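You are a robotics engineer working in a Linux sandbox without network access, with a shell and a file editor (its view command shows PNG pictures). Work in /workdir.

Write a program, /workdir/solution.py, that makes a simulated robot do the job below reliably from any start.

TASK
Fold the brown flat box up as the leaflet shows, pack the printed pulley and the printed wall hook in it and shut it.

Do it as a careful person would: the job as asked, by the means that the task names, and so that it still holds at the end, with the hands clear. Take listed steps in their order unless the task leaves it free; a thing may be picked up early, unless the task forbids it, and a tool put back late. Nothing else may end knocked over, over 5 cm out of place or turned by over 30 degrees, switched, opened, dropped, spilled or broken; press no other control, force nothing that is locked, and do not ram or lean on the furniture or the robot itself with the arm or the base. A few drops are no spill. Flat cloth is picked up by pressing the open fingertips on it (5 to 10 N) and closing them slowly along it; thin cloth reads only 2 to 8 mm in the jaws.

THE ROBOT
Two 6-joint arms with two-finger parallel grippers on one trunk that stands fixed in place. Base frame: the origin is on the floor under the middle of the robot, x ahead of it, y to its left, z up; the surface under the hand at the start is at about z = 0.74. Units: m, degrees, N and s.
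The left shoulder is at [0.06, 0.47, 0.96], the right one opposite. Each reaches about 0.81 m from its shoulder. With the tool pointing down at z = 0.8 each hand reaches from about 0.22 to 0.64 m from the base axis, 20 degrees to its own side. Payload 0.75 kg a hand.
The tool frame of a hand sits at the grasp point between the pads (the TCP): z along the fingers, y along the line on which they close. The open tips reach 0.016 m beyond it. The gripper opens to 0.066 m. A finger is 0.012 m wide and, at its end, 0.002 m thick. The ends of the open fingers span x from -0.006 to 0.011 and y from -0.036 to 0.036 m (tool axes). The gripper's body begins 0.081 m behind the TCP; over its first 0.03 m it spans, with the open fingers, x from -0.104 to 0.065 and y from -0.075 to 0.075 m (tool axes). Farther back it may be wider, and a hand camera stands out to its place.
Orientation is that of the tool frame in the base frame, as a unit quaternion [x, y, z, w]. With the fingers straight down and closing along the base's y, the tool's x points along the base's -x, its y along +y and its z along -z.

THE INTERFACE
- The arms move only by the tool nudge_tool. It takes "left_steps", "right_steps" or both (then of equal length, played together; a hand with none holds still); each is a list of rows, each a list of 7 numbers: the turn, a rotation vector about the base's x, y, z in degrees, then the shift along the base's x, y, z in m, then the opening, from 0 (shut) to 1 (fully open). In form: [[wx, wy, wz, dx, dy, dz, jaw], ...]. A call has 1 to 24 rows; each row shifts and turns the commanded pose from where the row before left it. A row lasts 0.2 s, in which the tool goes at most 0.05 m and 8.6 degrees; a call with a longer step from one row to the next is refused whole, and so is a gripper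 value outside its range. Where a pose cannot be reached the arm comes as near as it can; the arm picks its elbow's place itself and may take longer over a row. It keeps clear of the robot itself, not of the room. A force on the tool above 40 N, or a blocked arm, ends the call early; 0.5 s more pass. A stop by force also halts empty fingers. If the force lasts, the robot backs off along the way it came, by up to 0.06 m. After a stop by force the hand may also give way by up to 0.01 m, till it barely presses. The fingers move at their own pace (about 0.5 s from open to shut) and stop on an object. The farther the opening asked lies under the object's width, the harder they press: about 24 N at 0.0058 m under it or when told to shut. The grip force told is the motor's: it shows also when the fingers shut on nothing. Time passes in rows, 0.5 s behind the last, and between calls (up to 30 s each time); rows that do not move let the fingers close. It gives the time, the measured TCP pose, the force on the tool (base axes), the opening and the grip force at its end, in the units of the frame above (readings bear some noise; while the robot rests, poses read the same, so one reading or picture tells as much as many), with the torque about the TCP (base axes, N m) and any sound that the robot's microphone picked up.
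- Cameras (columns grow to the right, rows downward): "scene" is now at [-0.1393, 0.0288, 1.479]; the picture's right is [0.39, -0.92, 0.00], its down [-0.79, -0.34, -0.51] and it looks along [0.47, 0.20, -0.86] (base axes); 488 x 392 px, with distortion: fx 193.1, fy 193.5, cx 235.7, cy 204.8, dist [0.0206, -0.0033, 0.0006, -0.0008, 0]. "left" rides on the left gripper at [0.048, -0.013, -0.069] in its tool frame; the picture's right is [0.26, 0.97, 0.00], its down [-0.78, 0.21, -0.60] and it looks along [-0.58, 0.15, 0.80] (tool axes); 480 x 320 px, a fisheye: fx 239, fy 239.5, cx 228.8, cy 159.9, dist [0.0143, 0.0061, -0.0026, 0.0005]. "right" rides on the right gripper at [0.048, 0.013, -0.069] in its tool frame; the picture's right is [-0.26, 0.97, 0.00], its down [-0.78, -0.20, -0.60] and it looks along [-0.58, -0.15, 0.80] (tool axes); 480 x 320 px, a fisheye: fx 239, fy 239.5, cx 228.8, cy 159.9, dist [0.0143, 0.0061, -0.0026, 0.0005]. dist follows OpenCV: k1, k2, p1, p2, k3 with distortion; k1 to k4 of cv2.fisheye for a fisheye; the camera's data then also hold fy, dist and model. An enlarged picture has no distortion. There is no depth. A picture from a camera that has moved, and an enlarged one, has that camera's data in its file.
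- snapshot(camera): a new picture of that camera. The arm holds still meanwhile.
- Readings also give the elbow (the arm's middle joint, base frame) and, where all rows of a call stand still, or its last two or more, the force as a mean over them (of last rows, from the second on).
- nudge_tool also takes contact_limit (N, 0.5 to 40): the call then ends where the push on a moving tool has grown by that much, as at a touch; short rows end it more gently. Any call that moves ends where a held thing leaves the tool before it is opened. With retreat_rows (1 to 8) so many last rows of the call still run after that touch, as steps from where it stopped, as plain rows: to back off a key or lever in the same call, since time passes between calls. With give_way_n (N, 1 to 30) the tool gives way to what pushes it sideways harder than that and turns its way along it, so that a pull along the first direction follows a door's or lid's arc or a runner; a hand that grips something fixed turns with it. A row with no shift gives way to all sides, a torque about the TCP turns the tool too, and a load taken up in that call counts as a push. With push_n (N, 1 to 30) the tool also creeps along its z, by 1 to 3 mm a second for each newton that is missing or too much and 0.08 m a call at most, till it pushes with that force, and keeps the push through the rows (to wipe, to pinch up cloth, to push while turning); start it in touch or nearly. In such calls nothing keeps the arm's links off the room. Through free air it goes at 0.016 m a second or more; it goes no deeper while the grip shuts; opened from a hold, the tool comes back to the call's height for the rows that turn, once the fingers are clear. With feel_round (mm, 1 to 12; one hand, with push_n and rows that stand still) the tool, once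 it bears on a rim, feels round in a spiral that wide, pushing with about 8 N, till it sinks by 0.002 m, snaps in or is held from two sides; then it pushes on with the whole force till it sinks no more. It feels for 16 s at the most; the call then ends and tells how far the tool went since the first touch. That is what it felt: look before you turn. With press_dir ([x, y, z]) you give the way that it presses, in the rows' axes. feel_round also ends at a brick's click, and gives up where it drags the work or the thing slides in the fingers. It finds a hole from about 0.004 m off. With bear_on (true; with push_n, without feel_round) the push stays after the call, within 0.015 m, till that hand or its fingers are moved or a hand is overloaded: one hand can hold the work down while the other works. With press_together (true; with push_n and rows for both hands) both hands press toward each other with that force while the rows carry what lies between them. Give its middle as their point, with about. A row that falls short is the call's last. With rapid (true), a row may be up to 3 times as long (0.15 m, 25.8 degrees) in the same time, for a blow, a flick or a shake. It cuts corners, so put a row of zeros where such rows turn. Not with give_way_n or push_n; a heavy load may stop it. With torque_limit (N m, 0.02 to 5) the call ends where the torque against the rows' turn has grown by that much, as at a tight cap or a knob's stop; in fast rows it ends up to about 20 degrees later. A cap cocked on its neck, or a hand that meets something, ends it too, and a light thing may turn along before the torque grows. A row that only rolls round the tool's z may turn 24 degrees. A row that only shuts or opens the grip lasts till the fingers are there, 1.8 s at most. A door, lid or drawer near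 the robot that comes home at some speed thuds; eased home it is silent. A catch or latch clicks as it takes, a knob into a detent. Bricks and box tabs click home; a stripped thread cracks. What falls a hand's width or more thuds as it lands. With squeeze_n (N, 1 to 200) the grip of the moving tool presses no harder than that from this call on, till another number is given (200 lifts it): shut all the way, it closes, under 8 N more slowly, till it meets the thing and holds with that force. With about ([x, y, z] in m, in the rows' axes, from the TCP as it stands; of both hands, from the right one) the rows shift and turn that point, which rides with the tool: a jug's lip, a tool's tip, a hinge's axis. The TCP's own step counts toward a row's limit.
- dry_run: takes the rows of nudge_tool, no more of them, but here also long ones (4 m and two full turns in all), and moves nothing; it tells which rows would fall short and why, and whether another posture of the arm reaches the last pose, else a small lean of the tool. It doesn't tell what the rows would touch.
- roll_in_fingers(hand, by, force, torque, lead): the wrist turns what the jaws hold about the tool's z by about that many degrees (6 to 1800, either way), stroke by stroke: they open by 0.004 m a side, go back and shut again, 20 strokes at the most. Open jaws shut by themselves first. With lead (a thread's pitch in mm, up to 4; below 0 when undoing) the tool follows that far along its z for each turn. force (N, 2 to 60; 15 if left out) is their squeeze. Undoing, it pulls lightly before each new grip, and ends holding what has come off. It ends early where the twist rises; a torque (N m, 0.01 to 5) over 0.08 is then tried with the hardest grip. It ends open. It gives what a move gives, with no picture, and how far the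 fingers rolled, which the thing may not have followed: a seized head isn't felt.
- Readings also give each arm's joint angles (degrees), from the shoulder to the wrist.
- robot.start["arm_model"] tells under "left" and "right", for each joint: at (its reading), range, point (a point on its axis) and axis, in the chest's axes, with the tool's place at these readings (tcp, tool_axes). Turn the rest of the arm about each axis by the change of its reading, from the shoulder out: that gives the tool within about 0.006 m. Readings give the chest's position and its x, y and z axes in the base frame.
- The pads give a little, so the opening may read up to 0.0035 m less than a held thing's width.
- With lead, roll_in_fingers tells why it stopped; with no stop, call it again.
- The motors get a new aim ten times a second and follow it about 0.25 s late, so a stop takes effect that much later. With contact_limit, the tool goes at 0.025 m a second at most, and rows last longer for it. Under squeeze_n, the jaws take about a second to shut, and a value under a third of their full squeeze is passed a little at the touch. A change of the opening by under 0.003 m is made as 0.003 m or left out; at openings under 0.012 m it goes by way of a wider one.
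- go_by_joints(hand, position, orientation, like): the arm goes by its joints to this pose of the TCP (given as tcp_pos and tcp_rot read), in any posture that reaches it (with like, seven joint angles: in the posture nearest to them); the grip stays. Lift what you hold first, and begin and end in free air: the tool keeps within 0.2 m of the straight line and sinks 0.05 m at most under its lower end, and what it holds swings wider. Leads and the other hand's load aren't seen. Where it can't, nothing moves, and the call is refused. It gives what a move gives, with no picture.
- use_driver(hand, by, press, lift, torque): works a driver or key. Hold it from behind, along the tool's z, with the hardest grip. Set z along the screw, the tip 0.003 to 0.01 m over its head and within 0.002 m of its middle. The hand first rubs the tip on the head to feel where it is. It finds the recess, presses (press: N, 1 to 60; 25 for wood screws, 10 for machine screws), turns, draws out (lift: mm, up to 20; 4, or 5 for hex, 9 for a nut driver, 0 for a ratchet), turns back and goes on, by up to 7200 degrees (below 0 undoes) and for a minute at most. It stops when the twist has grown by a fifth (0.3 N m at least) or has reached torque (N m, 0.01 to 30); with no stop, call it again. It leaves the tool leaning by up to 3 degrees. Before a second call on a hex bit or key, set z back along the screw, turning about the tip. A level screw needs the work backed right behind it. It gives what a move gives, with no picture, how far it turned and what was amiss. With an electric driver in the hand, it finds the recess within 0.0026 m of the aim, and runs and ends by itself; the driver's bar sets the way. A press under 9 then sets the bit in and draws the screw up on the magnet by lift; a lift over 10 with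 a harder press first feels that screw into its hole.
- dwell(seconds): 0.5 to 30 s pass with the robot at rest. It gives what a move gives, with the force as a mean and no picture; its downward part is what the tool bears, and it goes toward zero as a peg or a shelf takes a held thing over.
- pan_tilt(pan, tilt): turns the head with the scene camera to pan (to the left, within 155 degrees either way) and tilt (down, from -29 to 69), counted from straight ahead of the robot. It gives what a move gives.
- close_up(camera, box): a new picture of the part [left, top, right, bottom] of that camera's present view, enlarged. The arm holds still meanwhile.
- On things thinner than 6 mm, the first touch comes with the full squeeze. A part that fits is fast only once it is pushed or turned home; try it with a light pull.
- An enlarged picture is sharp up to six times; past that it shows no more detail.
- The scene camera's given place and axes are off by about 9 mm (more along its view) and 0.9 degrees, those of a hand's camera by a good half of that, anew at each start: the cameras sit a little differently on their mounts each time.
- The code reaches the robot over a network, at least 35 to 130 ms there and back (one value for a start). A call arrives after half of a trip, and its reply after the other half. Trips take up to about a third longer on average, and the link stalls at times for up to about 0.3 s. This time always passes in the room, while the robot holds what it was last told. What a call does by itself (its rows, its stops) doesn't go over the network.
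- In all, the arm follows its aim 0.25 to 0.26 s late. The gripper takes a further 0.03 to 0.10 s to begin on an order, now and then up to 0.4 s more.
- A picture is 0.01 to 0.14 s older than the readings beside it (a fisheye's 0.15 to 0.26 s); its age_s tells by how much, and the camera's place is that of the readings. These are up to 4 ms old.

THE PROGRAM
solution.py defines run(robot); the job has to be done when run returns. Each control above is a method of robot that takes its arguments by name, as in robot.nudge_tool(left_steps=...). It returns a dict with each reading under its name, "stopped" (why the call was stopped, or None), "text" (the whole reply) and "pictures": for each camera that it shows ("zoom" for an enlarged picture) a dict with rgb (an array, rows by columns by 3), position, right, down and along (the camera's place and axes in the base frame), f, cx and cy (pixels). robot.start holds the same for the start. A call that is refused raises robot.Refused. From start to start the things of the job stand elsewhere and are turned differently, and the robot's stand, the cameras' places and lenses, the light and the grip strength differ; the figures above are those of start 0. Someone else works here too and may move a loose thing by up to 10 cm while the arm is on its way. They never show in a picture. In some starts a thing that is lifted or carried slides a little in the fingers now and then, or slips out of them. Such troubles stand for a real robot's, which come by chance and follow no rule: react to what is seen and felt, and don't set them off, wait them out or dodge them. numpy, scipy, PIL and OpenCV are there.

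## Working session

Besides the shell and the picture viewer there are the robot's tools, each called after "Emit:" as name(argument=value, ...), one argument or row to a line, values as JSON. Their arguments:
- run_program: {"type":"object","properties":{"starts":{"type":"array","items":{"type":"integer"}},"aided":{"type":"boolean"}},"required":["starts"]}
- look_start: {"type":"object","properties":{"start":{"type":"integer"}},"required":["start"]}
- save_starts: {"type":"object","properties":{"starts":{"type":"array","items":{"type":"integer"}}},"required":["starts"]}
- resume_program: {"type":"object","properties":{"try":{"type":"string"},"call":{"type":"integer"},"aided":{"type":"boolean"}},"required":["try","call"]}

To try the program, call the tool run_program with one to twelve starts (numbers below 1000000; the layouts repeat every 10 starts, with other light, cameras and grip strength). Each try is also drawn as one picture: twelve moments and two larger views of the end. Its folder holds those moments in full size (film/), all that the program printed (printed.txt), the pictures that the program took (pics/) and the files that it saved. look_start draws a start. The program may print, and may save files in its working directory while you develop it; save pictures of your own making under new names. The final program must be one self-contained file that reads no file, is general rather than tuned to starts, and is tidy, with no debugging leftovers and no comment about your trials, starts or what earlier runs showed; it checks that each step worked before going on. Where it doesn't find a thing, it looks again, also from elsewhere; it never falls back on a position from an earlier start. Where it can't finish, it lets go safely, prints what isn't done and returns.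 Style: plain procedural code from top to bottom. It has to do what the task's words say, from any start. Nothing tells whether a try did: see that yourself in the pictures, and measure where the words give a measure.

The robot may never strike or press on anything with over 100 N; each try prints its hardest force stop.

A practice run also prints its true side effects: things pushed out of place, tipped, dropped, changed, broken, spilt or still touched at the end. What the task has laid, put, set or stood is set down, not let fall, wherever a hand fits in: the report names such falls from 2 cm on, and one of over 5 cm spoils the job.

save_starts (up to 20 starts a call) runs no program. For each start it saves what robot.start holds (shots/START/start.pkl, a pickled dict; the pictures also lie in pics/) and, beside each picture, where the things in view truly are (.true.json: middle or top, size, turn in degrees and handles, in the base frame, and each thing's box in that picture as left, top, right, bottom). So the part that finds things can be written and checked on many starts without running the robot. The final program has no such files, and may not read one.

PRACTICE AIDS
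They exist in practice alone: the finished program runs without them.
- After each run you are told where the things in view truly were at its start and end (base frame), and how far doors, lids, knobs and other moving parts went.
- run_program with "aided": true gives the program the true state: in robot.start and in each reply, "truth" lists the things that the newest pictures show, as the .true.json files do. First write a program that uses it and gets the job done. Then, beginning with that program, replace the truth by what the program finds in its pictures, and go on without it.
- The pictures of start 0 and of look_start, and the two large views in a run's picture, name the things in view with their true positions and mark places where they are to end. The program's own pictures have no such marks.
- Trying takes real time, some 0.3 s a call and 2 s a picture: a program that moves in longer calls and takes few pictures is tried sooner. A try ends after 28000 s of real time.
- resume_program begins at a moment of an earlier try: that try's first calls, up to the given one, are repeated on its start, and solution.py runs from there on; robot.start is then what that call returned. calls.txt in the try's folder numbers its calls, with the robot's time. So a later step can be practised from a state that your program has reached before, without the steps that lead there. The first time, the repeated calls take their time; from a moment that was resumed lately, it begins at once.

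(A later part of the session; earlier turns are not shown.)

```bash
cd /workdir; cat src/c_model.py src/e_fold.py
```

```text
# ---------------------------------------------------------------- the box as hinged panels
# Box frame: origin under the middle of the bottom, X toward the far side wall, Y toward the front wall, Z up.

def blank_panels():
    """name: (parent, a point of the crease, its axis, outline), all in the flat blank."""
    def mirrored(half):
        return half + [(-x, y) for x, y in half[::-1]]

    panels = {
        'bottom': (None, None, None, mirrored([(.0815, -.0767), (.0815, .0767)])),
        'front': ('bottom', (0, .0767), (1, 0), mirrored([(.082, .0767), (.082, .125)])),
        'top': ('front', (0, .125), (1, 0), mirrored([(.0785, .125), (.0785, .1316)])),
        'inner': ('top', (0, .1316), (1, 0),
                  mirrored([(.0785, .1316), (.0757, .178), (.062, .178), (.060, .181), (.029, .181), (.027, .178)])),
        'back': ('bottom', (0, -.0767), (-1, 0), mirrored([(.0805, -.1247), (.0805, -.0767)])),
        'lid': ('back', (0, -.1247), (-1, 0), mirrored([(.077, -.2676), (.077, -.1247)])),
        'flap': ('lid', (0, -.2676), (-1, 0), mirrored([(.060, -.308), (.0715, -.2676)]))}
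    side = [(.0815, -.0735), (.129, -.0735), (.129, .0735), (.0815, .0735)]
    front_ear = [(.084, .0735), (.127, .0735), (.127, .1135), (.117, .1333), (.084, .1333)]
    back_ear = [(.084, -.129), (.117, -.129), (.127, -.109), (.127, -.0735), (.084, -.0735)]
    wing = [(.077, -.2615), (.116, -.246), (.116, -.1755), (.109, -.161), (.101, -.149), (.092, -.139),
            (.084, -.1335), (.077, -.1315)]
    for where, s in (('far', 1), ('near', -1)):
        for name, parent, point, axis, outline in (
                ('side', 'bottom', (s * .0815, 0), (0, -s), side),
                ('front ear', where + ' side', (0, .0735), (1, 0), front_ear),
                ('back ear', where + ' side', (0, -.0735), (-1, 0), back_ear),
                ('wing', 'lid', (s * .077, 0), (0, -s), wing)):
            panels[where + ' ' + name] = (parent, point, axis, [(s * x, y) for x, y in outline][::s])
    return panels


PANELS = blank_panels()
THICK = 0.003


def cut_edges(step=0.005):
    """Points (x, y, outward nx, ny) along each panel's share of the blank's outline."""
    outlines = {name: np.array(panel[3], 'float32') for name, panel in PANELS.items()}
    edges = {}
    for name, outline in outlines.items():
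        points = []
        for a, b in zip(outline, np.roll(outline, -1, 0)):
            along = unit(b - a)
            out = np.array([along[1], -along[0]])
            n = int(np.linalg.norm(b - a) / step)
            for i in range(n):
                p = a + (b - a) * (i + 0.5) / n
                beyond = tuple(float(v) for v in 1000 * (p + 0.005 * out))
                if all(cv2.pointPolygonTest(1000 * o, beyond, False) < 0 for o in outlines.values()):
                    points.append([*p, *out])
        edges[name] = np.array(points).reshape(-1, 4)
    return edges


CUT_EDGES = cut_edges()


def panel_frames(folds):
    """For each panel the turn and shift that take it from the flat blank to where these folds put it."""
    frames = {'bottom': (np.eye(3), np.zeros(3))}
    for name, (parent, point, axis, _) in PANELS.items():
        if parent:
            R = turn(np.array([*axis, 0.0]) * folds.get(name, 0))
            c = np.array([*point, THICK / 2])
            A, a = frames[parent]
            frames[name] = (A @ R, A @ (c - R @ c) + a)
    return frames


def from_box(points, pose=None):
    x, y, yaw = S['box'] if pose is None else pose
    return np.asarray(points, float) @ rz(yaw).T + [x, y, TABLE]


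def to_box(points):
    x, y, yaw = S['box']
    return (np.asarray(points, float) - [x, y, TABLE]) @ rz(yaw)


def box_tool(azimuth, tilt, roll=0.0):
    return tool(S['box'][2] + azimuth, tilt, roll)




# ---------------------------------------------------------------- holding, shifting and folding

SIDE = {'left': 1, 'right': -1}
OTHER = {'left': 'right', 'right': 'left'}
END = np.array([0.0025, 0.0, 0.016])
HEEL = np.array([0.0085, 0.0, 0.016])
FLANK = np.array([0.0185, 0.0, -0.012])


def wait(seconds):
    note(S['robot'].dwell(seconds=seconds))


def box_vector(v):
    return rz(S['box'][2]) @ np.asarray(v, float)


def leaned(R, outward, degrees):
    """The tool leant so that its body hangs out along a direction of the box."""
    return turn(degrees * np.cross(UP, box_vector(outward))) @ R


def pad(R, outward, opening, point=END):
    """The tip of the finger that stands farther out along a direction of the box."""
    return point + [0, np.sign(R[:, 1] @ box_vector(outward)) * opening / 2, 0]


def aimed_at(hand):
    return S['goal'][hand][0] + S['goal'][hand][1] @ END


def safe_height():
    return TABLE + (0.21 if S['folds'].get('back') else 0.11)


def rise(hand):
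    if aimed_at(hand)[2] < safe_height() - 0.001:
        line(hand, [way(np.r_[aimed_at(hand)[:2], safe_height()], speed=0.025)], END)


def fly(hand, p, R, point=END, opening=None, watch=False):
    """Rise, cross over at a safe height and come down to a place; a box that nothing holds is watched on the way."""
    rise(hand)
    swing({hand: joints_for(hand, np.r_[p[:2], max(p[2], safe_height())], R, point)}, opening, rest=0)
    if watch:
        watch_box()
    line(hand, [way(p, speed=0.025)], point)
    if watch:
        watch_box()


def stand_back(*hands):
    for hand in hands:
        rise(hand)
    swing({hand: inverse(hand, np.array([0.38, 0.27 * SIDE[hand] - 0.07, 0.98]), tool(-60 * SIDE[hand], 10)) for hand in hands}, OPENING)


def pinching(hand):
    return 0.0008 < gap(hand) < 0.013 and S['reading'][hand + '_grasp_force'] > 3


def check_pinch(hand, name):
    if not pinching(hand):
        raise Failed('the %s is not between the fingers' % name)


def pinch(hand, name):
    """Shut the fingers on a panel; if it stood askew and they stopped early, shut them once more."""
    line(hand, [way(opening=0)], END, rest=2)
    if S['reading'][hand + '_grasp_force'] < 11:
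        line(hand, [way(opening=gap(hand) + 0.005)], END, rest=1)
        line(hand, [way(opening=0)], END, rest=2)
    check_pinch(hand, name)


def heel(R):
    """The middle between the fingertips' lowest corners."""
    return np.array([0.0085 if R[2, 0] < 0 else -0.003, 0.0, 0.016])


def hold(hand, place, azimuth, tilt, roll=0, opening=OPENING, force=6):
    """Hold the card down with the fingertips."""
    point = heel(box_tool(azimuth, tilt, roll))
    fly(hand, from_box([*place, 0.02]), box_tool(azimuth, tilt, roll), point, opening, watch=True)
    line(hand, [way(from_box([*place, THICK])), way(push=-force * UP)], point, rest=1)


def let_go(hand):
    point = heel(S['goal'][hand][1])
    p = tip_at(hand, point)
    line(hand, [way(p, speed=0.008), way(p + 0.02 * UP)], point)


def together(ways, point):
    """Both hands go through their waypoints in step."""
    tracks = {hand: line_track(hand, ways[hand], point) for hand in ways}
    n = max(len(track) for track in tracks.values())
    for hand, track in tracks.items():
        table = np.array([[*S['aim'][hand], S['opening'][hand]]] + [[*q, opening] for q, opening in track])
        steps = np.column_stack([np.interp(np.linspace(0, 1, n + 1)[1:], np.linspace(0, 1, len(table)), column) for column in table.T])
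        tracks[hand] = [(step[:6], step[6]) for step in steps]
    play(tracks, rest=1)


def shift_box(pose):
    """Slide the box to a pose, with a hand on each end of it."""
    places = {'left': (0, 0.04 if S['folds'].get('front') else 0.15), 'right': (0, -0.25)}
    tools = {}
    for hand, place in places.items():
        ends = [(from_box([*place, 0], at) - SHOULDER[hand])[:2] for at in (S['box'], pose)]
        tools[hand] = tool(heading(sum(ends)), np.clip(300 * (max(map(np.linalg.norm, ends)) - 0.55), 10, 38))
        fly(hand, from_box([*place, 0.02]), tools[hand], HEEL, 0.008, watch=True)
    together({hand: [way(from_box([*place, THICK])), way(push=-5 * UP)] for hand, place in places.items()}, HEEL)
    ways = {}
    for hand, place in places.items():
        start, goal = from_box([*place, THICK]), from_box([*place, THICK], pose)
        drag = (goal - start) / max(np.linalg.norm(goal - start), 0.008)
        ways[hand] = [way(goal + 0.003 * drag, push=3 * drag - 5 * UP)]
    together(ways, HEEL)
    S['box'] = np.array(pose, float)
    together({hand: [way(tip_at(hand, HEEL)), way(tip_at(hand, HEEL) + 0.02 * UP)] for hand in HANDS}, HEEL)
    stand_back(*HANDS)


def pry(hand, edge, outward, azimuth):
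    """Raise a flat panel's cut edge: nip it against a fingertip that stands on the card, and roll over that tip."""
    edge, outward = np.array([*edge, 0.0]), np.array([*outward, 0.0])

    def nip(inward, height, roll, opening, force):
        R = leaned(box_tool(azimuth, 0), -outward, roll)
        inner = from_box(edge - inward * outward + height * UP)
        return way(inner + R @ (END - pad(R, -outward, opening)), R, opening, -force * UP, 0.008)

    for roll in (-1.3, -2.8, 0.2, -2):
        first = nip(0.060, 0.02, roll, OPENING, 0)
        fly(hand, first['p'], first['R'], END, OPENING, watch=True)
        line(hand, [nip(0.060, 0.004, roll, OPENING, 0), nip(0.060, 0.004, roll, OPENING, 11.5)], END, rest=1)
        line(hand, [nip(0.059, 0.004, roll, 0.053, 11.5)] * 3 + [nip(0.059, 0.004, 28, 0.05, 11.5)], END)
        nipped = S['reading'][hand + '_grasp_force'] > 1.5
        wait(4 if nipped else 0.5)
        line(hand, [nip(0.058, 0.004, 28, 0.05, 0), nip(0.058, 0.008, 28, 0.06, 0), nip(0.058, 0.04, 28, 0.06, 0)], END)
        stand_back(hand)
        locate()
        if nipped:
            return


def fold_side(s):
    """With the left hand on the bottom, the right one pushes a side over and holds it there while the crease sets."""
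    def arc(angle, force):
        along, normal = (np.cos(np.radians(a)) * outward + np.sin(np.radians(a)) * UP for a in (angle, angle + 90))
        return way(from_box([s * 0.0815, -0.045, THICK / 2] + 0.0385 * along - 0.0015 * normal), push=force * box_vector(normal))

    name, outward = ('far' if s > 0 else 'near') + ' side', np.array([s, 0.0, 0])
    if S['folds'].get(name, 0) < 15:
        pry('right', (s * 0.129, -0.055), (s, 0), 90)
    hold('left', (-0.015, 0.05) if s > 0 else (0.005, 0.055), -90, 30)
    R = leaned(box_tool(90, 22 if s < 0 else 28), outward, 18 if s < 0 else 12)
    tip = pad(R, outward, OPENING, HEEL)
    fly('right', from_box([s * 0.137, -0.045, 0.016]), R, tip, OPENING)
    line('right', [way(from_box([s * 0.137, -0.045, 0.0015]), speed=0.006), arc(4, 0)], tip)
    line('right', [arc(a, min(a / 25, 3)) for a in np.linspace(15, 135, 9)], tip, rest=1)
    wait(8)
    line('right', [arc(a, 0) for a in (120, 100, 80, 61)], tip)
    S['folds'][name] = 81
    let_go('left')
    stand_back(*HANDS)
    check_fold(name, 62, *HANDS)


def fold_ear(hand, s):
    """Take an ear by its faces, turn it round its crease and hold it there while the crease sets."""
    e = SIDE[hand]
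    name = ('far ' if s > 0 else 'near ') + ('front ear' if e > 0 else 'back ear')
    if name in S['folds']:
        return

    def at(angle, height=0.031, opening=None):
        p = from_box([s * 0.085, e * 0.0735, height] + rz(s * e * angle) @ [0, e * 0.034, 0])
        return way(p, box_tool(e * (s * min(angle, wrist_stop) - 90), 0), opening, speed=0.012)

    # The back wall jams on ears that stick out, so the back ears are bent farther.
    most, wrist_stop = 128 if e > 0 else 147, 100
    while wrist_stop < most and joint_margin(joints_for(hand, at(wrist_stop)['p'], at(wrist_stop)['R'], END)) > 4:
        wrist_stop += 1
    first = at(0)
    fly(hand, first['p'], first['R'], END, 0.03)
    pinch(hand, name)
    line(hand, [at(a) for a in np.linspace(12, most, 12)], END)
    wait(9)
    check_pinch(hand, name)
    rest = 0.6 * most
    line(hand, [at(a) for a in np.linspace(most - 12, rest, 4)] + [at(rest, opening=0.025), at(rest, 0.065)], END)
    S['folds'][name] = rest


def fold_ears(hand):
    e = SIDE[hand]
    hold(OTHER[hand], (0, -e * 0.042), 90 * e, 32, 180, 0.012)
    for s in (-1, 1):
        fold_ear(hand, s)
    let_go(OTHER[hand])
    stand_back(*HANDS)


def on_panel(name, point, folds):
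    """Where a point of the flat blank gets to with these folds."""
    A, a = panel_frames(folds)[name]
    return from_box(A @ np.asarray(point, float) + a)


def on_inner_wall(along, wall, over):
    """A point of the inner wall's outer face and the way into the card there (box frame), for these two bends."""
    inner = max(min(over / 2, 10), over - 90)
    A, a = panel_frames({'front': wall, 'top': over - inner, 'inner': inner})['inner']
    return A @ [0.0, 0.1316 + along, 0] + a, A[:, 2]


def curl_front():
    """Raise the front wall by the inner wall's end, and bend the two creases at its top in."""
    def at(along, wall, over, force=0.0):
        p, normal = on_inner_wall(along, wall, over)
        return way(from_box(p), push=force * box_vector(normal), speed=0.006)

    pry('left', (0, 0.178), (0, 1), 0)
    hold('right', (0, -0.034), 90, 32, 180, 0.012, force=8)
    R = leaned(box_tool(0, 0), (0, 1, 0), 35)
    tip = pad(R, (0, 1, 0), OPENING)
    fly('left', from_box([0, 0.187, 0.015]), R, tip, OPENING)
    line('left', [way(from_box([0, 0.187, 0.0015]), speed=0.006), at(0.037, 1, 4)], tip)
    line('left', [at(0.036, *w) for w in ((10, 15, 0.3), (24, 22, 0.8), (38, 25, 1.3), (52, 25, 1.7), (66, 25, 2), (80, 25, 2),
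                                          (92, 30, 3), (93, 45, 3.5), (93, 60, 3), (93, 70, 2))], tip)
    wait(6)
    line('left', [at(0.036, 80, 55), at(0.036, 65, 48), at(0.036, 50, 40), at(0.04, 35, 35)], tip)
    S['folds'].update(front=54, top=20, inner=18)
    let_go('right')
    stand_back(*HANDS)
    check_fold('front', 35, *HANDS)


def bear_on_back_ears(height, opening, force):
    """Pressing on the back ears draws both sides upright."""
    line('right', [way(from_box([0, -0.075, height]), opening=opening, push=-force * UP, speed=0.004)], FLANK, rest=1)


def roll_inner_wall():
    """With one finger outside the front wall, the other rolls the inner wall over the ears and squeezes it flat."""
    def span(wall, over, outside, height, inward, down, along=0.035):
        front, back = on_inner_wall(along, wall, over)[0], np.array([0, 0.0767 + outside, height])
        lean = np.degrees(np.arctan2(front[2] - back[2], back[1] - front[1]))
        return way(from_box((front + back) / 2), leaned(box_tool(0, 0), (0, 1, 0), lean), np.linalg.norm(front - back),
                   box_vector([0, -inward, -down]), 0.005)

    def astride(width, height, down, opening):
        return way(from_box([0, 0.0785 - width / 2, height]), box_tool(0, 0), opening, -down * UP, 0.004)

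    if S['folds']['top'] < 40:
        up = ((42, 34, 0.092, 0.050, 0, 0), (56, 40, 0.068, 0.054, 0.3, 0), (70, 45, 0.044, 0.055, 0.8, 0))
        over = ((88, 52, 0.018, 0.048, 1.2, 1), (90, 70, 0.010, 0.037, 1, 2, 0.034), (90, 92, 0.008, 0.031, 0.5, 3, 0.034))
        outside = 0.007
    else:
        up = ((40, 70, 0.06, 0.032, 0, 0), (54, 70, 0.032, 0.03, 0, 0), (70, 70, 0.016, 0.03, 0.8, 0, 0.03))
        over = ((90, 70, 0.002, 0.031, 2, 0, 0.027), (90, 100, 0.002, 0.031, 2, 1, 0.028))
        outside = 0.002
    first = span(*up[0])
    fly('left', first['p'], first['R'], END, first['opening'])
    line('left', [span(*w) for w in up[1:]], END)
    bear_on_back_ears(0.04, 0.047, 7)
    S['folds'].update(top=55, inner=40)
    line('left', [span(*w) for w in over], END)
    # The inner wall only just fits between the sides, so they are left free to give way.
    bear_on_back_ears(0.044, 0.05, 0)
    # Dragging the box along keeps the front wall upright till the inner wall hooks behind the ears.
    for over in (108, 118, 128):
        S['box'] = S['box'] + [*box_vector([0, -0.003, 0])[:2], 0]
        line('left', [span(90, over, 0.005, 0.026, 0.5, 3)], END)
    line('left', [span(90, 140, 0.005, 0.022, 0, 2.5, 0.037)], END)
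    line('left', [astride(0.036, 0.012, 1.5, 0.036), astride(0.034, 0.007, 0, 0.034)], END)
    if S['reading']['left_grasp_force'] < 8:
        line('left', [astride(0.024, 0.007, 0, 0.022), astride(0.016, 0.008, 0, 0.01), astride(0.01, 0.008, 0, 0)], END, rest=2)
        # The tabs scrape over the bottom; if they stick, easing the wall upward frees them.
        for lift in (2, 4, 6):
            if gap('left') > 0.012:
                line('left', [astride(0.01, 0.008, -lift, 0)], END, rest=3)
    if gap('left') > 0.012:
        line('left', [astride(0.03, 0.008, 2, OPENING), astride(0.03, 0.075, 0, OPENING)], END)
        raise Failed('the inner wall jammed')
    line('left', [astride(0.01, 0.008, 8, 0)], END, rest=2)
    line('left', [astride(0.01, 0.008, 8, 0.008)], END, rest=4)
    bear_on_back_ears(0.041, 0.05, 4)
    line('left', [astride(0.01, 0.008, 2, 0.02), astride(0.01, 0.008, 0, 0.045), astride(0.01, 0.075, 0, 0.045)], END)
    learn_command('left', 0.8)


def press_ridge(offset=0.0):
    """Press the front wall's top down with both fingertips."""
    swing({'left': joints_for('left', from_box([0, 0.0705 + offset, 0.07]), box_tool(-90, 0), END)}, 0.05)
    learn_command('left', 0.8)
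    line('left', [way(from_box([0, 0.0705 + offset, 0.052]), speed=0.005), way(push=-18 * UP, speed=0.005)], END, rest=10)
    line('left', [way(from_box([0, 0.0705 + offset, 0.07]))], END)


def lock_front():
    """The right hand draws both sides upright; the left one rolls the inner wall down and presses till its tabs click."""
    clicks = S['clicks']
    fly('right', from_box([0, -0.077, 0.07]), box_tool(90, 60), FLANK, OPENING, watch=True)
    line('right', [way(from_box([0, -0.077, 0.049])), way(push=-5 * UP)], FLANK, rest=1)
    bear_on_back_ears(0.043, 0.055, 8)
    roll_inner_wall()
    for offset in (0, -0.003, 0.003):
        press_ridge(offset)
        if S['clicks'] > clicks:
            break
    line('right', [way(speed=0.004), way(from_box([0, -0.074, 0.07]))], FLANK)
    stand_back(*HANDS)
    if S['clicks'] == clicks:
        raise Failed('the tabs did not click')
    S['folds'].update(dict.fromkeys([name for name in PANELS if 'side' in name or 'ear' in name.split()] + ['front', 'top', 'inner'], 90))
    check_fold('front', 78, *HANDS)
```

```bash
cd /workdir; cat src/f_lid.py src/g_pack.py src/h_run.py
```

```text
# ---------------------------------------------------------------- the back wall, the wings and the flap

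# Tool axes in the flat blank: fingers along the lid toward the bottom, one on each face of the card.
ALONG_LID = np.array([[-1.0, 0, 0], [0, 0, 1], [0, 1, 0]])


def at_panel(name, folds, point, R, opening=None, tipped=0.0, **options):
    """A waypoint that rides with a panel; the box may be tipped over its front edge."""
    A, a = panel_frames(folds)[name]
    T, edge = rx(-tipped), np.array([0, 0.078, 0])
    return way(from_box(T @ (A @ point + a - edge) + edge), rz(S['box'][2]) @ T @ A @ R, opening, **options)


def on_front_wall(tipped=0.0, height=0.02, **options):
    return at_panel('bottom', {}, [0, 0.0735, height], tool(0, 0), tipped=tipped, **options)


def take_front_wall():
    if not pinching('left'):
        above = on_front_wall(height=0.065)
        fly('left', above['p'], above['R'], END, 0.04, watch=True)
        line('left', [on_front_wall()], END)
        pinch('left', 'front wall')
        line('left', [way(push=-5 * UP)], END)


def leave_front_wall():
    if pinching('left'):
        line('left', [way(opening=0.04), way(aimed_at('left') + 0.05 * UP)], END)
        stand_back('left')


def carry_box(pose):
    """Slide the box by its front wall."""
    take_front_wall()
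    start, ways = S['box'], []
    for t in np.linspace(0.25, 1, 4):
        S['box'] = start + t * (np.array(pose) - start)
        ways.append(on_front_wall(speed=0.01))
    line('left', ways + [way(push=-5 * UP)], END, rest=2)


def raise_back():
    """Tip the box so that a finger gets under the lid, and swing the back wall up by it."""
    def under(back, tipped=0.0, depth=0.07, clear=0.0, **options):
        R = rx(0.28 * back) @ ALONG_LID
        tip = np.array([0, depth - 0.308, -clear])
        return at_panel('lid', {'back': back}, tip + R[:, 1] * OPENING / 2, R, OPENING, tipped, **options)

    take_front_wall()
    fly('right', from_box([-0.014, -0.105, 0.028]), box_tool(90, 45), END, OPENING)
    line('right', [way(from_box([x, y, 0.028])) for x in (-0.014, 0.014) for y in (-0.105, -0.058, -0.105)], END)
    stand_back('right')
    line('left', [on_front_wall(t, speed=0.005) for t in (5, 10, 15)], END)
    first = under(0, 15, -0.02, 0.025)
    fly('right', first['p'], first['R'], END, OPENING)
    line('right', [under(0, 15, clear=0.025), under(0, 15)], END)
    together({'left': [on_front_wall(t, speed=0.003) for t in (10, 5, 0)] + [way(push=-6 * UP)],
              'right': [under(b, t, speed=0.004) for b, t in ((12, 10), (24, 5), (36, 0))]}, END)
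    line('right', [under(b, speed=0.006) for b in range(44, 101, 8)], END)
    wait(6)
    line('right', [under(b) for b in range(92, 51, -8)] + [under(48, clear=0.01), under(48, 0, -0.02, 0.01)], END)
    S['folds'].update(back=42)
    stand_back('right')
    check_fold('back', 30, 'right')


def fold_wing(s):
    """Turn a wing in by its faces, then squeeze it against the lid so far that it springs back to a right angle."""
    name = ('far' if s > 0 else 'near') + ' wing'

    def grip(angle, slant=60, out=0.0, opening=None, radius=0.02, **options):
        R = rz(s * slant) @ ALONG_LID @ rz(90 - 90 * s)
        point = [s * (0.077 + radius), -0.222, THICK / 2] - out * R[:, 2]
        return at_panel(name, {**S['folds'], name: angle}, point, R, opening, **options)

    def astride(angle):
        half = np.radians(90 - angle / 2)
        return grip(angle / 2 - 90, 25, 0, 0.078 * np.sin(half) + THICK / np.cos(half), 0.006 - 0.039 * np.cos(half), speed=0.005)

    take_front_wall()
    start = S['folds'].get(name, 0)
    if start < 75:
        first = grip(start, 25, 0.05)
        fly('right', first['p'], first['R'], END, 0.036)
        line('right', [grip(start, 25)], END)
        pinch('right', name)
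        line('right', [grip(a, 25) for a in np.linspace(start, 70, 7)] + [grip(70, 25, opening=0.016), grip(70)], END)
        pinch('right', name)
        line('right', [grip(a) for a in (80, 90, 100, 110, 120, 128, 134, 139)], END, rest=1)
        wait(10)
        line('right', [grip(a) for a in (125, 110, 95)] + [grip(80, opening=0.03), grip(80, out=0.04)], END)
        S['folds'][name] = 78
    outside = grip(-40, 25, 0, OPENING, 0.06)
    fly('right', outside['p'], outside['R'], END, OPENING)
    line('right', [grip(-50, 25, 0, OPENING, 0)] + [astride(a) for a in (80, 95, 110, 125, 140, 152, 163)], END)
    wait(11)
    line('right', [astride(a) for a in (140, 110, 90)] + [outside], END)
    S['folds'][name] = 92
    stand_back('right')
    check_fold(name, 84, 'right')


def fold_flap():
    R = rz(-10) @ ALONG_LID

    def grip(angle, out=0.0, opening=None):
        return at_panel('flap', {**S['folds'], 'flap': angle}, [0, -0.288, THICK / 2] - out * R[:, 2], R, opening)

    start = S['folds'].get('flap', 0)
    first = grip(start, 0.04)
    take_front_wall()
    fly('right', first['p'], first['R'], END, OPENING)
    line('right', [grip(start)], END)
    pinch('right', 'flap')
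    line('right', [grip(a) for a in np.linspace(start + 10, 98, 9)], END)
    wait(8)
    line('right', [grip(a) for a in (85, 72, 60)] + [grip(56, opening=0.04), grip(56, 0.04)], END)
    S['folds'].update(flap=56)
    stand_back('right')
    check_fold('flap', 38, 'right')


def lower_lid():
    """With the left hand on the front wall, the right one pushes the lid over near its hinge till the wings are inside."""
    def behind(back, lid, along, tilt, force=0.0, clear=0.0):
        R = leaned(box_tool(0, 0), (0, -1, 0), tilt)
        A, a = panel_frames({'back': back, 'lid': lid})['lid']
        tip = from_box(A @ [0, -0.1247 - along, -clear] + a)
        return way(tip - 0.032 * R[:, 1], R, 0.06, force * box_vector(A[:, 2]), 0.008)

    R = box_tool(-90, 55, 180)
    fly('left', from_box([0, 0.075, 0.07]), R, heel(R), OPENING, watch=True)
    line('left', [way(from_box([0, 0.075, 0.051])), way(push=-7 * UP)], heel(R), rest=1)
    back = min(S['folds']['back'], 42)
    first = behind(back, min(S['folds']['lid'], 0), 0.125, 60, clear=0.012)
    fly('right', first['p'] + box_vector([0, -0.045, 0]), first['R'], END, first['opening'])
    line('right', [first] + [behind(*w) for w in ((back + 3, 0, 0.125, 60), (55, 0, 0.11, 58, 0.3), (68, 0, 0.09, 55, 0.6), (80, 0, 0.07, 52, 1),
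                                        (90, 0, 0.052, 50, 1.3), (90, 15, 0.05, 48, 2.5), (90, 30, 0.05, 46, 2.5))], END)
    line('right', [behind(90, 42, 0.05, 44, 2.5), behind(90, 52, 0.05, 42, 3), behind(90, 62, 0.05, 40, 3)], END, rest=1)
    line('left', [way(from_box([0, 0.075, 0.053])), way(from_box([0, 0.13, 0.06]))], heel(R))


def tuck_flap():
    """One finger of the left hand bears the lid down while the other bends the flap in behind the front wall."""
    def straddle(lid, flap, force=0.0, above=0.0, down=1.0):
        frames = panel_frames({'back': 89, 'lid': lid, 'flap': flap})
        top, front = (frames[name][0] @ [0, y, 0] + frames[name][1] for name, y in (('lid', -0.2376), ('flap', -0.2946)))
        lean = np.degrees(np.arctan2(top[2] - front[2], front[1] - top[1]))
        return way(from_box((top + front) / 2 + above * UP), leaned(box_tool(0, 0), (0, 1, 0), lean), np.linalg.norm(top - front),
                   box_vector([0, -force, -down]), 0.005)

    def on_top(lid, lean, down):
        R = leaned(box_tool(0, 0), (0, 1, 0), lean)
        top = on_panel('lid', [0, -0.2376, 0], {'back': 90, 'lid': lid})
        return way(top + 0.03 * R[:, 1], R, 0.06, -down * UP, 0.005)

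    first = straddle(62, 54, 0, 0.03, 0)
    fly('left', first['p'], first['R'], END, first['opening'])
    line('left', [straddle(62, 54, 0, 0, 0), straddle(66, 58, 0.3)], END, rest=1)
    line('left', [straddle(66, 70, 1.5), straddle(67, 85, 3), straddle(69, 103, 4.5)], END, rest=1)
    line('left', [straddle(74, 103, 4), straddle(78, 100, 3.5)], END, rest=1)
    line('left', [on_top(80, 20, 1.5), on_top(90, 0, 3)], END, rest=1)
    line('left', [on_top(90, 0, 5)], END, rest=1)
    stand_back('right')
    wait(10)
    line('left', [on_top(90, 0, 0), on_top(80, 0, 0)], END)
    stand_back('left')


def shut_lid():
    leave_front_wall()
    lower_lid()
    tuck_flap()
    S['folds'].update(back=90, lid=90, flap=90)
    wait(5)
    check_fold('lid', 84, *HANDS)
    check_fold('flap', 70, *HANDS)


# ---------------------------------------------------------------- packing

def block(xs, ys, zs):
    return [(x, y, z) for x in np.linspace(*xs, 5) for y in np.linspace(*ys, 5) for z in zs]


# Points of the gripper's rail, bracket and camera, from between the fingertips.
HULL = np.array(block((-0.02, 0.032), (-0.075, 0.075), (-0.075, -0.105)) + block((-0.105, -0.03), (-0.022, 0.022), (-0.083, -0.14))
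                + block((0.035, 0.065), (-0.028, 0.028), (-0.062, -0.095))) - END
FINGERS = np.array(block((-0.005, 0.005), (-0.035, 0.035), (0,)) + block((-0.025, 0.025), (-0.055, 0.055), (-0.05,)))


def clearance(p, R):
    """How far a gripper beside the open box keeps from the table, the tray and the lid."""
    x, y, z = to_box(p + np.vstack([FINGERS, HULL]) @ R.T).T
    tray = np.max([np.abs(x) - 0.085, np.abs(y) - 0.08, z - 0.052], axis=0)
    lid = np.max([np.abs(x) - 0.085, np.abs(y + 0.155) - 0.08, z - 0.17], axis=0)
    if np.abs(to_box(p)[:2]).max() < 0.08:
        tray, lid = tray[len(FINGERS):], lid[len(FINGERS):]
    return min(z[len(FINGERS):].min(), tray.min(), lid.min())


def comfort(hand, p, R):
    """How many degrees the arm's joints keep from their limits and from the stretched arm."""
    q = joints_for(hand, p, R, END)
    return min(joint_margin(q), q[2] - 24)


def part_grip(name, part, hand, tilt, roll):
    """The tool's axes, and the fingertips' place for an opening, that grip a part with the fingers tilted outward."""
    _, (u, v), width = PARTS[name]
    middle = part['place'] + rz(part['yaw']) @ [u, part['mirror'] * v, PART_HEIGHT / 2]
    R = tool(heading(middle - SHOULDER[hand]), tilt)
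    if name == 'wall hook':
        across = unit(np.cross(R[:, 2], rz(part['yaw'])[:, 0]))
        R = np.column_stack([np.cross(across, R[:, 2]), across, R[:, 2]])
    R = R @ rz(roll)

    def place(opening):
        height = TABLE + 0.003 + abs(R[2, 1]) * opening / 2 + 0.006 * abs(R[2, 0])
        return middle + R[:, 2] * (height - middle[2]) / R[2, 2]

    return R, place


def place_in_box(name, part, hand, R, p):
    """The best of the ways to set a part that is held like this down in its half of the bottom: comfort, place, axes."""
    options = []
    for side in (1, -1):
        if name == 'pulley':
            spin, spot = S['box'][2] + 90 * side - heading(R[:, 1]), (-0.03, -0.003)
        else:
            spin, spot = S['box'][2] + 90 * side - part['yaw'], (0.025 if side * part['mirror'] < 0 else 0.037, -0.004 - 0.014 * side)
        grip = part['place'] + rz(part['yaw']) @ [PARTS[name][1][0], part['mirror'] * PARTS[name][1][1], 0]
        p1, R1 = from_box([*spot, THICK]) + rz(spin) @ (p - grip), rz(spin) @ R
        wrist = abs(joints_for(hand, p1, R1, END)[5] - joints_for(hand, p, R, END)[5])
        options.append((min(comfort(hand, p1 + z * UP, R1) for z in (0, 0.07)) - wrist / 100, p1, R1))
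    return max(options, key=lambda option: option[0])


def plan_grip(name, part):
    """The hand, tilt and roll that reach a part best, and the slide that brings it nearer if it is too far off to be lifted."""
    options = []
    for hand, tilt, roll, most in itertools.product(HANDS, range(0, 51, 5), (0, 180, 90, 270), (0, 0.04, 0.08, 0.2)):
        if roll % 180 and (name != 'pulley' or tilt > 5):
            continue
        R, place = part_grip(name, part, hand, tilt, roll)
        p, slide = place(PARTS[name][2]), [0.55, 0.2 * SIDE[hand], TABLE] - part['place']
        slide *= min(most / max(np.linalg.norm(slide), 0.001), 1)
        if not most and (tilt > 10 or place_in_box(name, part, hand, R, p)[0] < 8):
            continue
        path = [p + t * slide - back * R[:, 2] for t in (0, 0.5, 1) for back in (0, 0.08)]
        ease, room = min(comfort(hand, point, R) for point in path), min(clearance(point, R) for point in path)
        if ease > 0 and room > 0.003:
            merit = 40 * (not most) + 60 * np.linalg.norm(slide) + min(ease, 12) + 1000 * min(room, 0.015) - 0.4 * tilt
            options.append((merit - abs(joints_for(hand, p, R, END)[5]) / 100 - roll % 180 / 30, hand, tilt, roll, slide))
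    if not options:
        raise Failed('the %s lies where no hand gets at it' % name)
    return max(options, key=lambda option: option[0])[1:]


def holding(hand, name):
    width = PARTS[name][2]
    return S['reading'][hand + '_grasp_force'] > 3 and 0.4 * width < gap(hand) < width + 0.015


def grip_part(name, part, hand, tilt, roll):
    """Look again from close by, then close the fingers on the part. Tells how it was gripped, or None."""
    width = PARTS[name][2]
    opening = min(width + 0.026, OPENING)
    R, place = part_grip(name, part, hand, tilt, roll)
    above = place(opening) - 0.06 * R[:, 2]
    rise(hand)
    swing({hand: joints_for(hand, above - 0.08 * R[:, 2], R, END)}, OPENING, rest=0)
    line(hand, [way(above, speed=0.02)], END, rest=3)
    again = fit_part(name, take(hand), part['place'], 0.03)
    if again['fit'] < 0.45 or np.linalg.norm(again['place'] - part['place']) > 0.015:
        return None
    if again['fit'] > 0.65:
        if np.cos(np.radians(again['yaw'] - part['yaw'])) < 0.95:
            return None
        part = again
    R, place = part_grip(name, part, hand, tilt, roll)
    line(hand, [way(place(opening) - 0.04 * R[:, 2], R, opening), way(place(opening), speed=0.006)], END, rest=1)
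    line(hand, [way(place(width + 0.008), opening=width + 0.008, speed=0.005), way(opening=0)], END, rest=2)
    return (part, R, place(width + 0.008)) if holding(hand, name) else None


def release(hand, name):
    line(hand, [way(opening=min(max(gap(hand), PARTS[name][2]) + 0.013, OPENING), speed=0.004)], END, rest=1)
    line(hand, [way(aimed_at(hand) - 0.08 * S['goal'][hand][1][:, 2])], END)


def in_box(name, part):
    """Whether the part lies on the bottom, clear of where the wings and the flap come down."""
    outline = np.column_stack([PARTS[name][0] * [1, part['mirror']], 0 * PARTS[name][0][:, 0]])
    x, y, _ = to_box(part['place'] + outline @ rz(part['yaw']).T).T
    return np.abs(x).max() < 0.074 and -0.076 < y.min() and y.max() < 0.06


def pack(name):
    leave_front_wall()
    set_down = False
    for _ in range(8):
        part = find_part(name)
        locate()
        if set_down and in_box(name, part):
            return
        set_down = False
        hand, tilt, roll, slide = plan_grip(name, part)
        gripped = grip_part(name, part, hand, tilt, roll)
        if gripped:
            part, R, p = gripped
            if slide.any():
                line(hand, [way(p + slide)], END, rest=1)
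            else:
                _, p1, R1 = place_in_box(name, part, hand, R, p)
                line(hand, [way(p + 0.075 * UP)], END)
                if holding(hand, name):
                    swing({hand: joints_for(hand, p1 + 0.072 * UP, R1, END)})
                if holding(hand, name):
                    line(hand, [way(p1 + 0.02 * UP), way(p1, push=-1.5 * UP, speed=0.005)], END, rest=2)
                    set_down = holding(hand, name)
        release(hand, name)
        stand_back(hand)
    raise Failed('the %s could not be put in the box' % name)


# ---------------------------------------------------------------- the job

# What to do, and the box's pose (x, y, turn) at which both arms reach well for it.
STEPS = (('fold the near side up', (0.44, -0.055, -12), fold_side, -1),
         ('fold the far side up', (0.418, -0.055, -12), fold_side, 1),
         ('fold the back ears in', (0.418, -0.055, -12), fold_ears, 'right'),
         ('fold the front ears in', (0.42, 0.085, 0), fold_ears, 'left'),
         ('fold the front wall up', (0.42, 0.085, 0), curl_front),
         ('lock the front wall', (0.42, 0.085, 0), lock_front),
         ('fold the back wall up', (0.40, 0.02, 5), raise_back),
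         ('fold the far wing in', (0.39, 0.04, -20), fold_wing, 1),
         ('fold the near wing in', (0.395, -0.025, 13), fold_wing, -1),
         ('fold the flap in', (0.395, -0.025, 13), fold_flap),
         ('pack the pulley', (0.38, 0.0, -20), pack, 'pulley'),
         ('pack the wall hook', (0.38, 0.0, -20), pack, 'wall hook'),
         ('shut the lid', (0.42, 0.03, 5), shut_lid))


def place_box(pose):
    for _ in range(4):
        locate()
        if not away(pose, 0.01, 4):
            return
        if S['folds'].get('inner', 0) < 90:
            shift_box(pose)
        else:
            carry_box(pose)
    raise Failed('the box could not be moved into reach')


def back_off():
    """Open the fingers a little, draw them out along themselves and stand back."""
    for hand in HANDS[::-1]:
        try:
            p, R = true_pose(hand)
            if p[2] < TABLE + 0.2:
                line(hand, [way(opening=min(gap(hand) + 0.02, OPENING)), way(p - 0.04 * R[:, 2])], END)
            stand_back(hand)
        except Failed as trouble:
            print('While backing off, %s.' % trouble)


def perform(what, pose, action, *arguments):
    for _ in range(4):
        try:
            place_box(pose)
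            action(*arguments)
            return True
        except Failed as trouble:
            print('Trying to %s: %s.' % (what, trouble))
            back_off()
    return False


def run(robot):
    left = list(STEPS)
    try:
        begin(robot)
        calibrate()
        while left and perform(*left[0]):
            left.pop(0)
    except (Failed, robot.Refused) as trouble:
        print('Stopping: %s.' % trouble)
        back_off()
    print('Not done: %s.' % ', '.join(step[0] for step in left) if left else 'The box is folded, packed and shut.')
```

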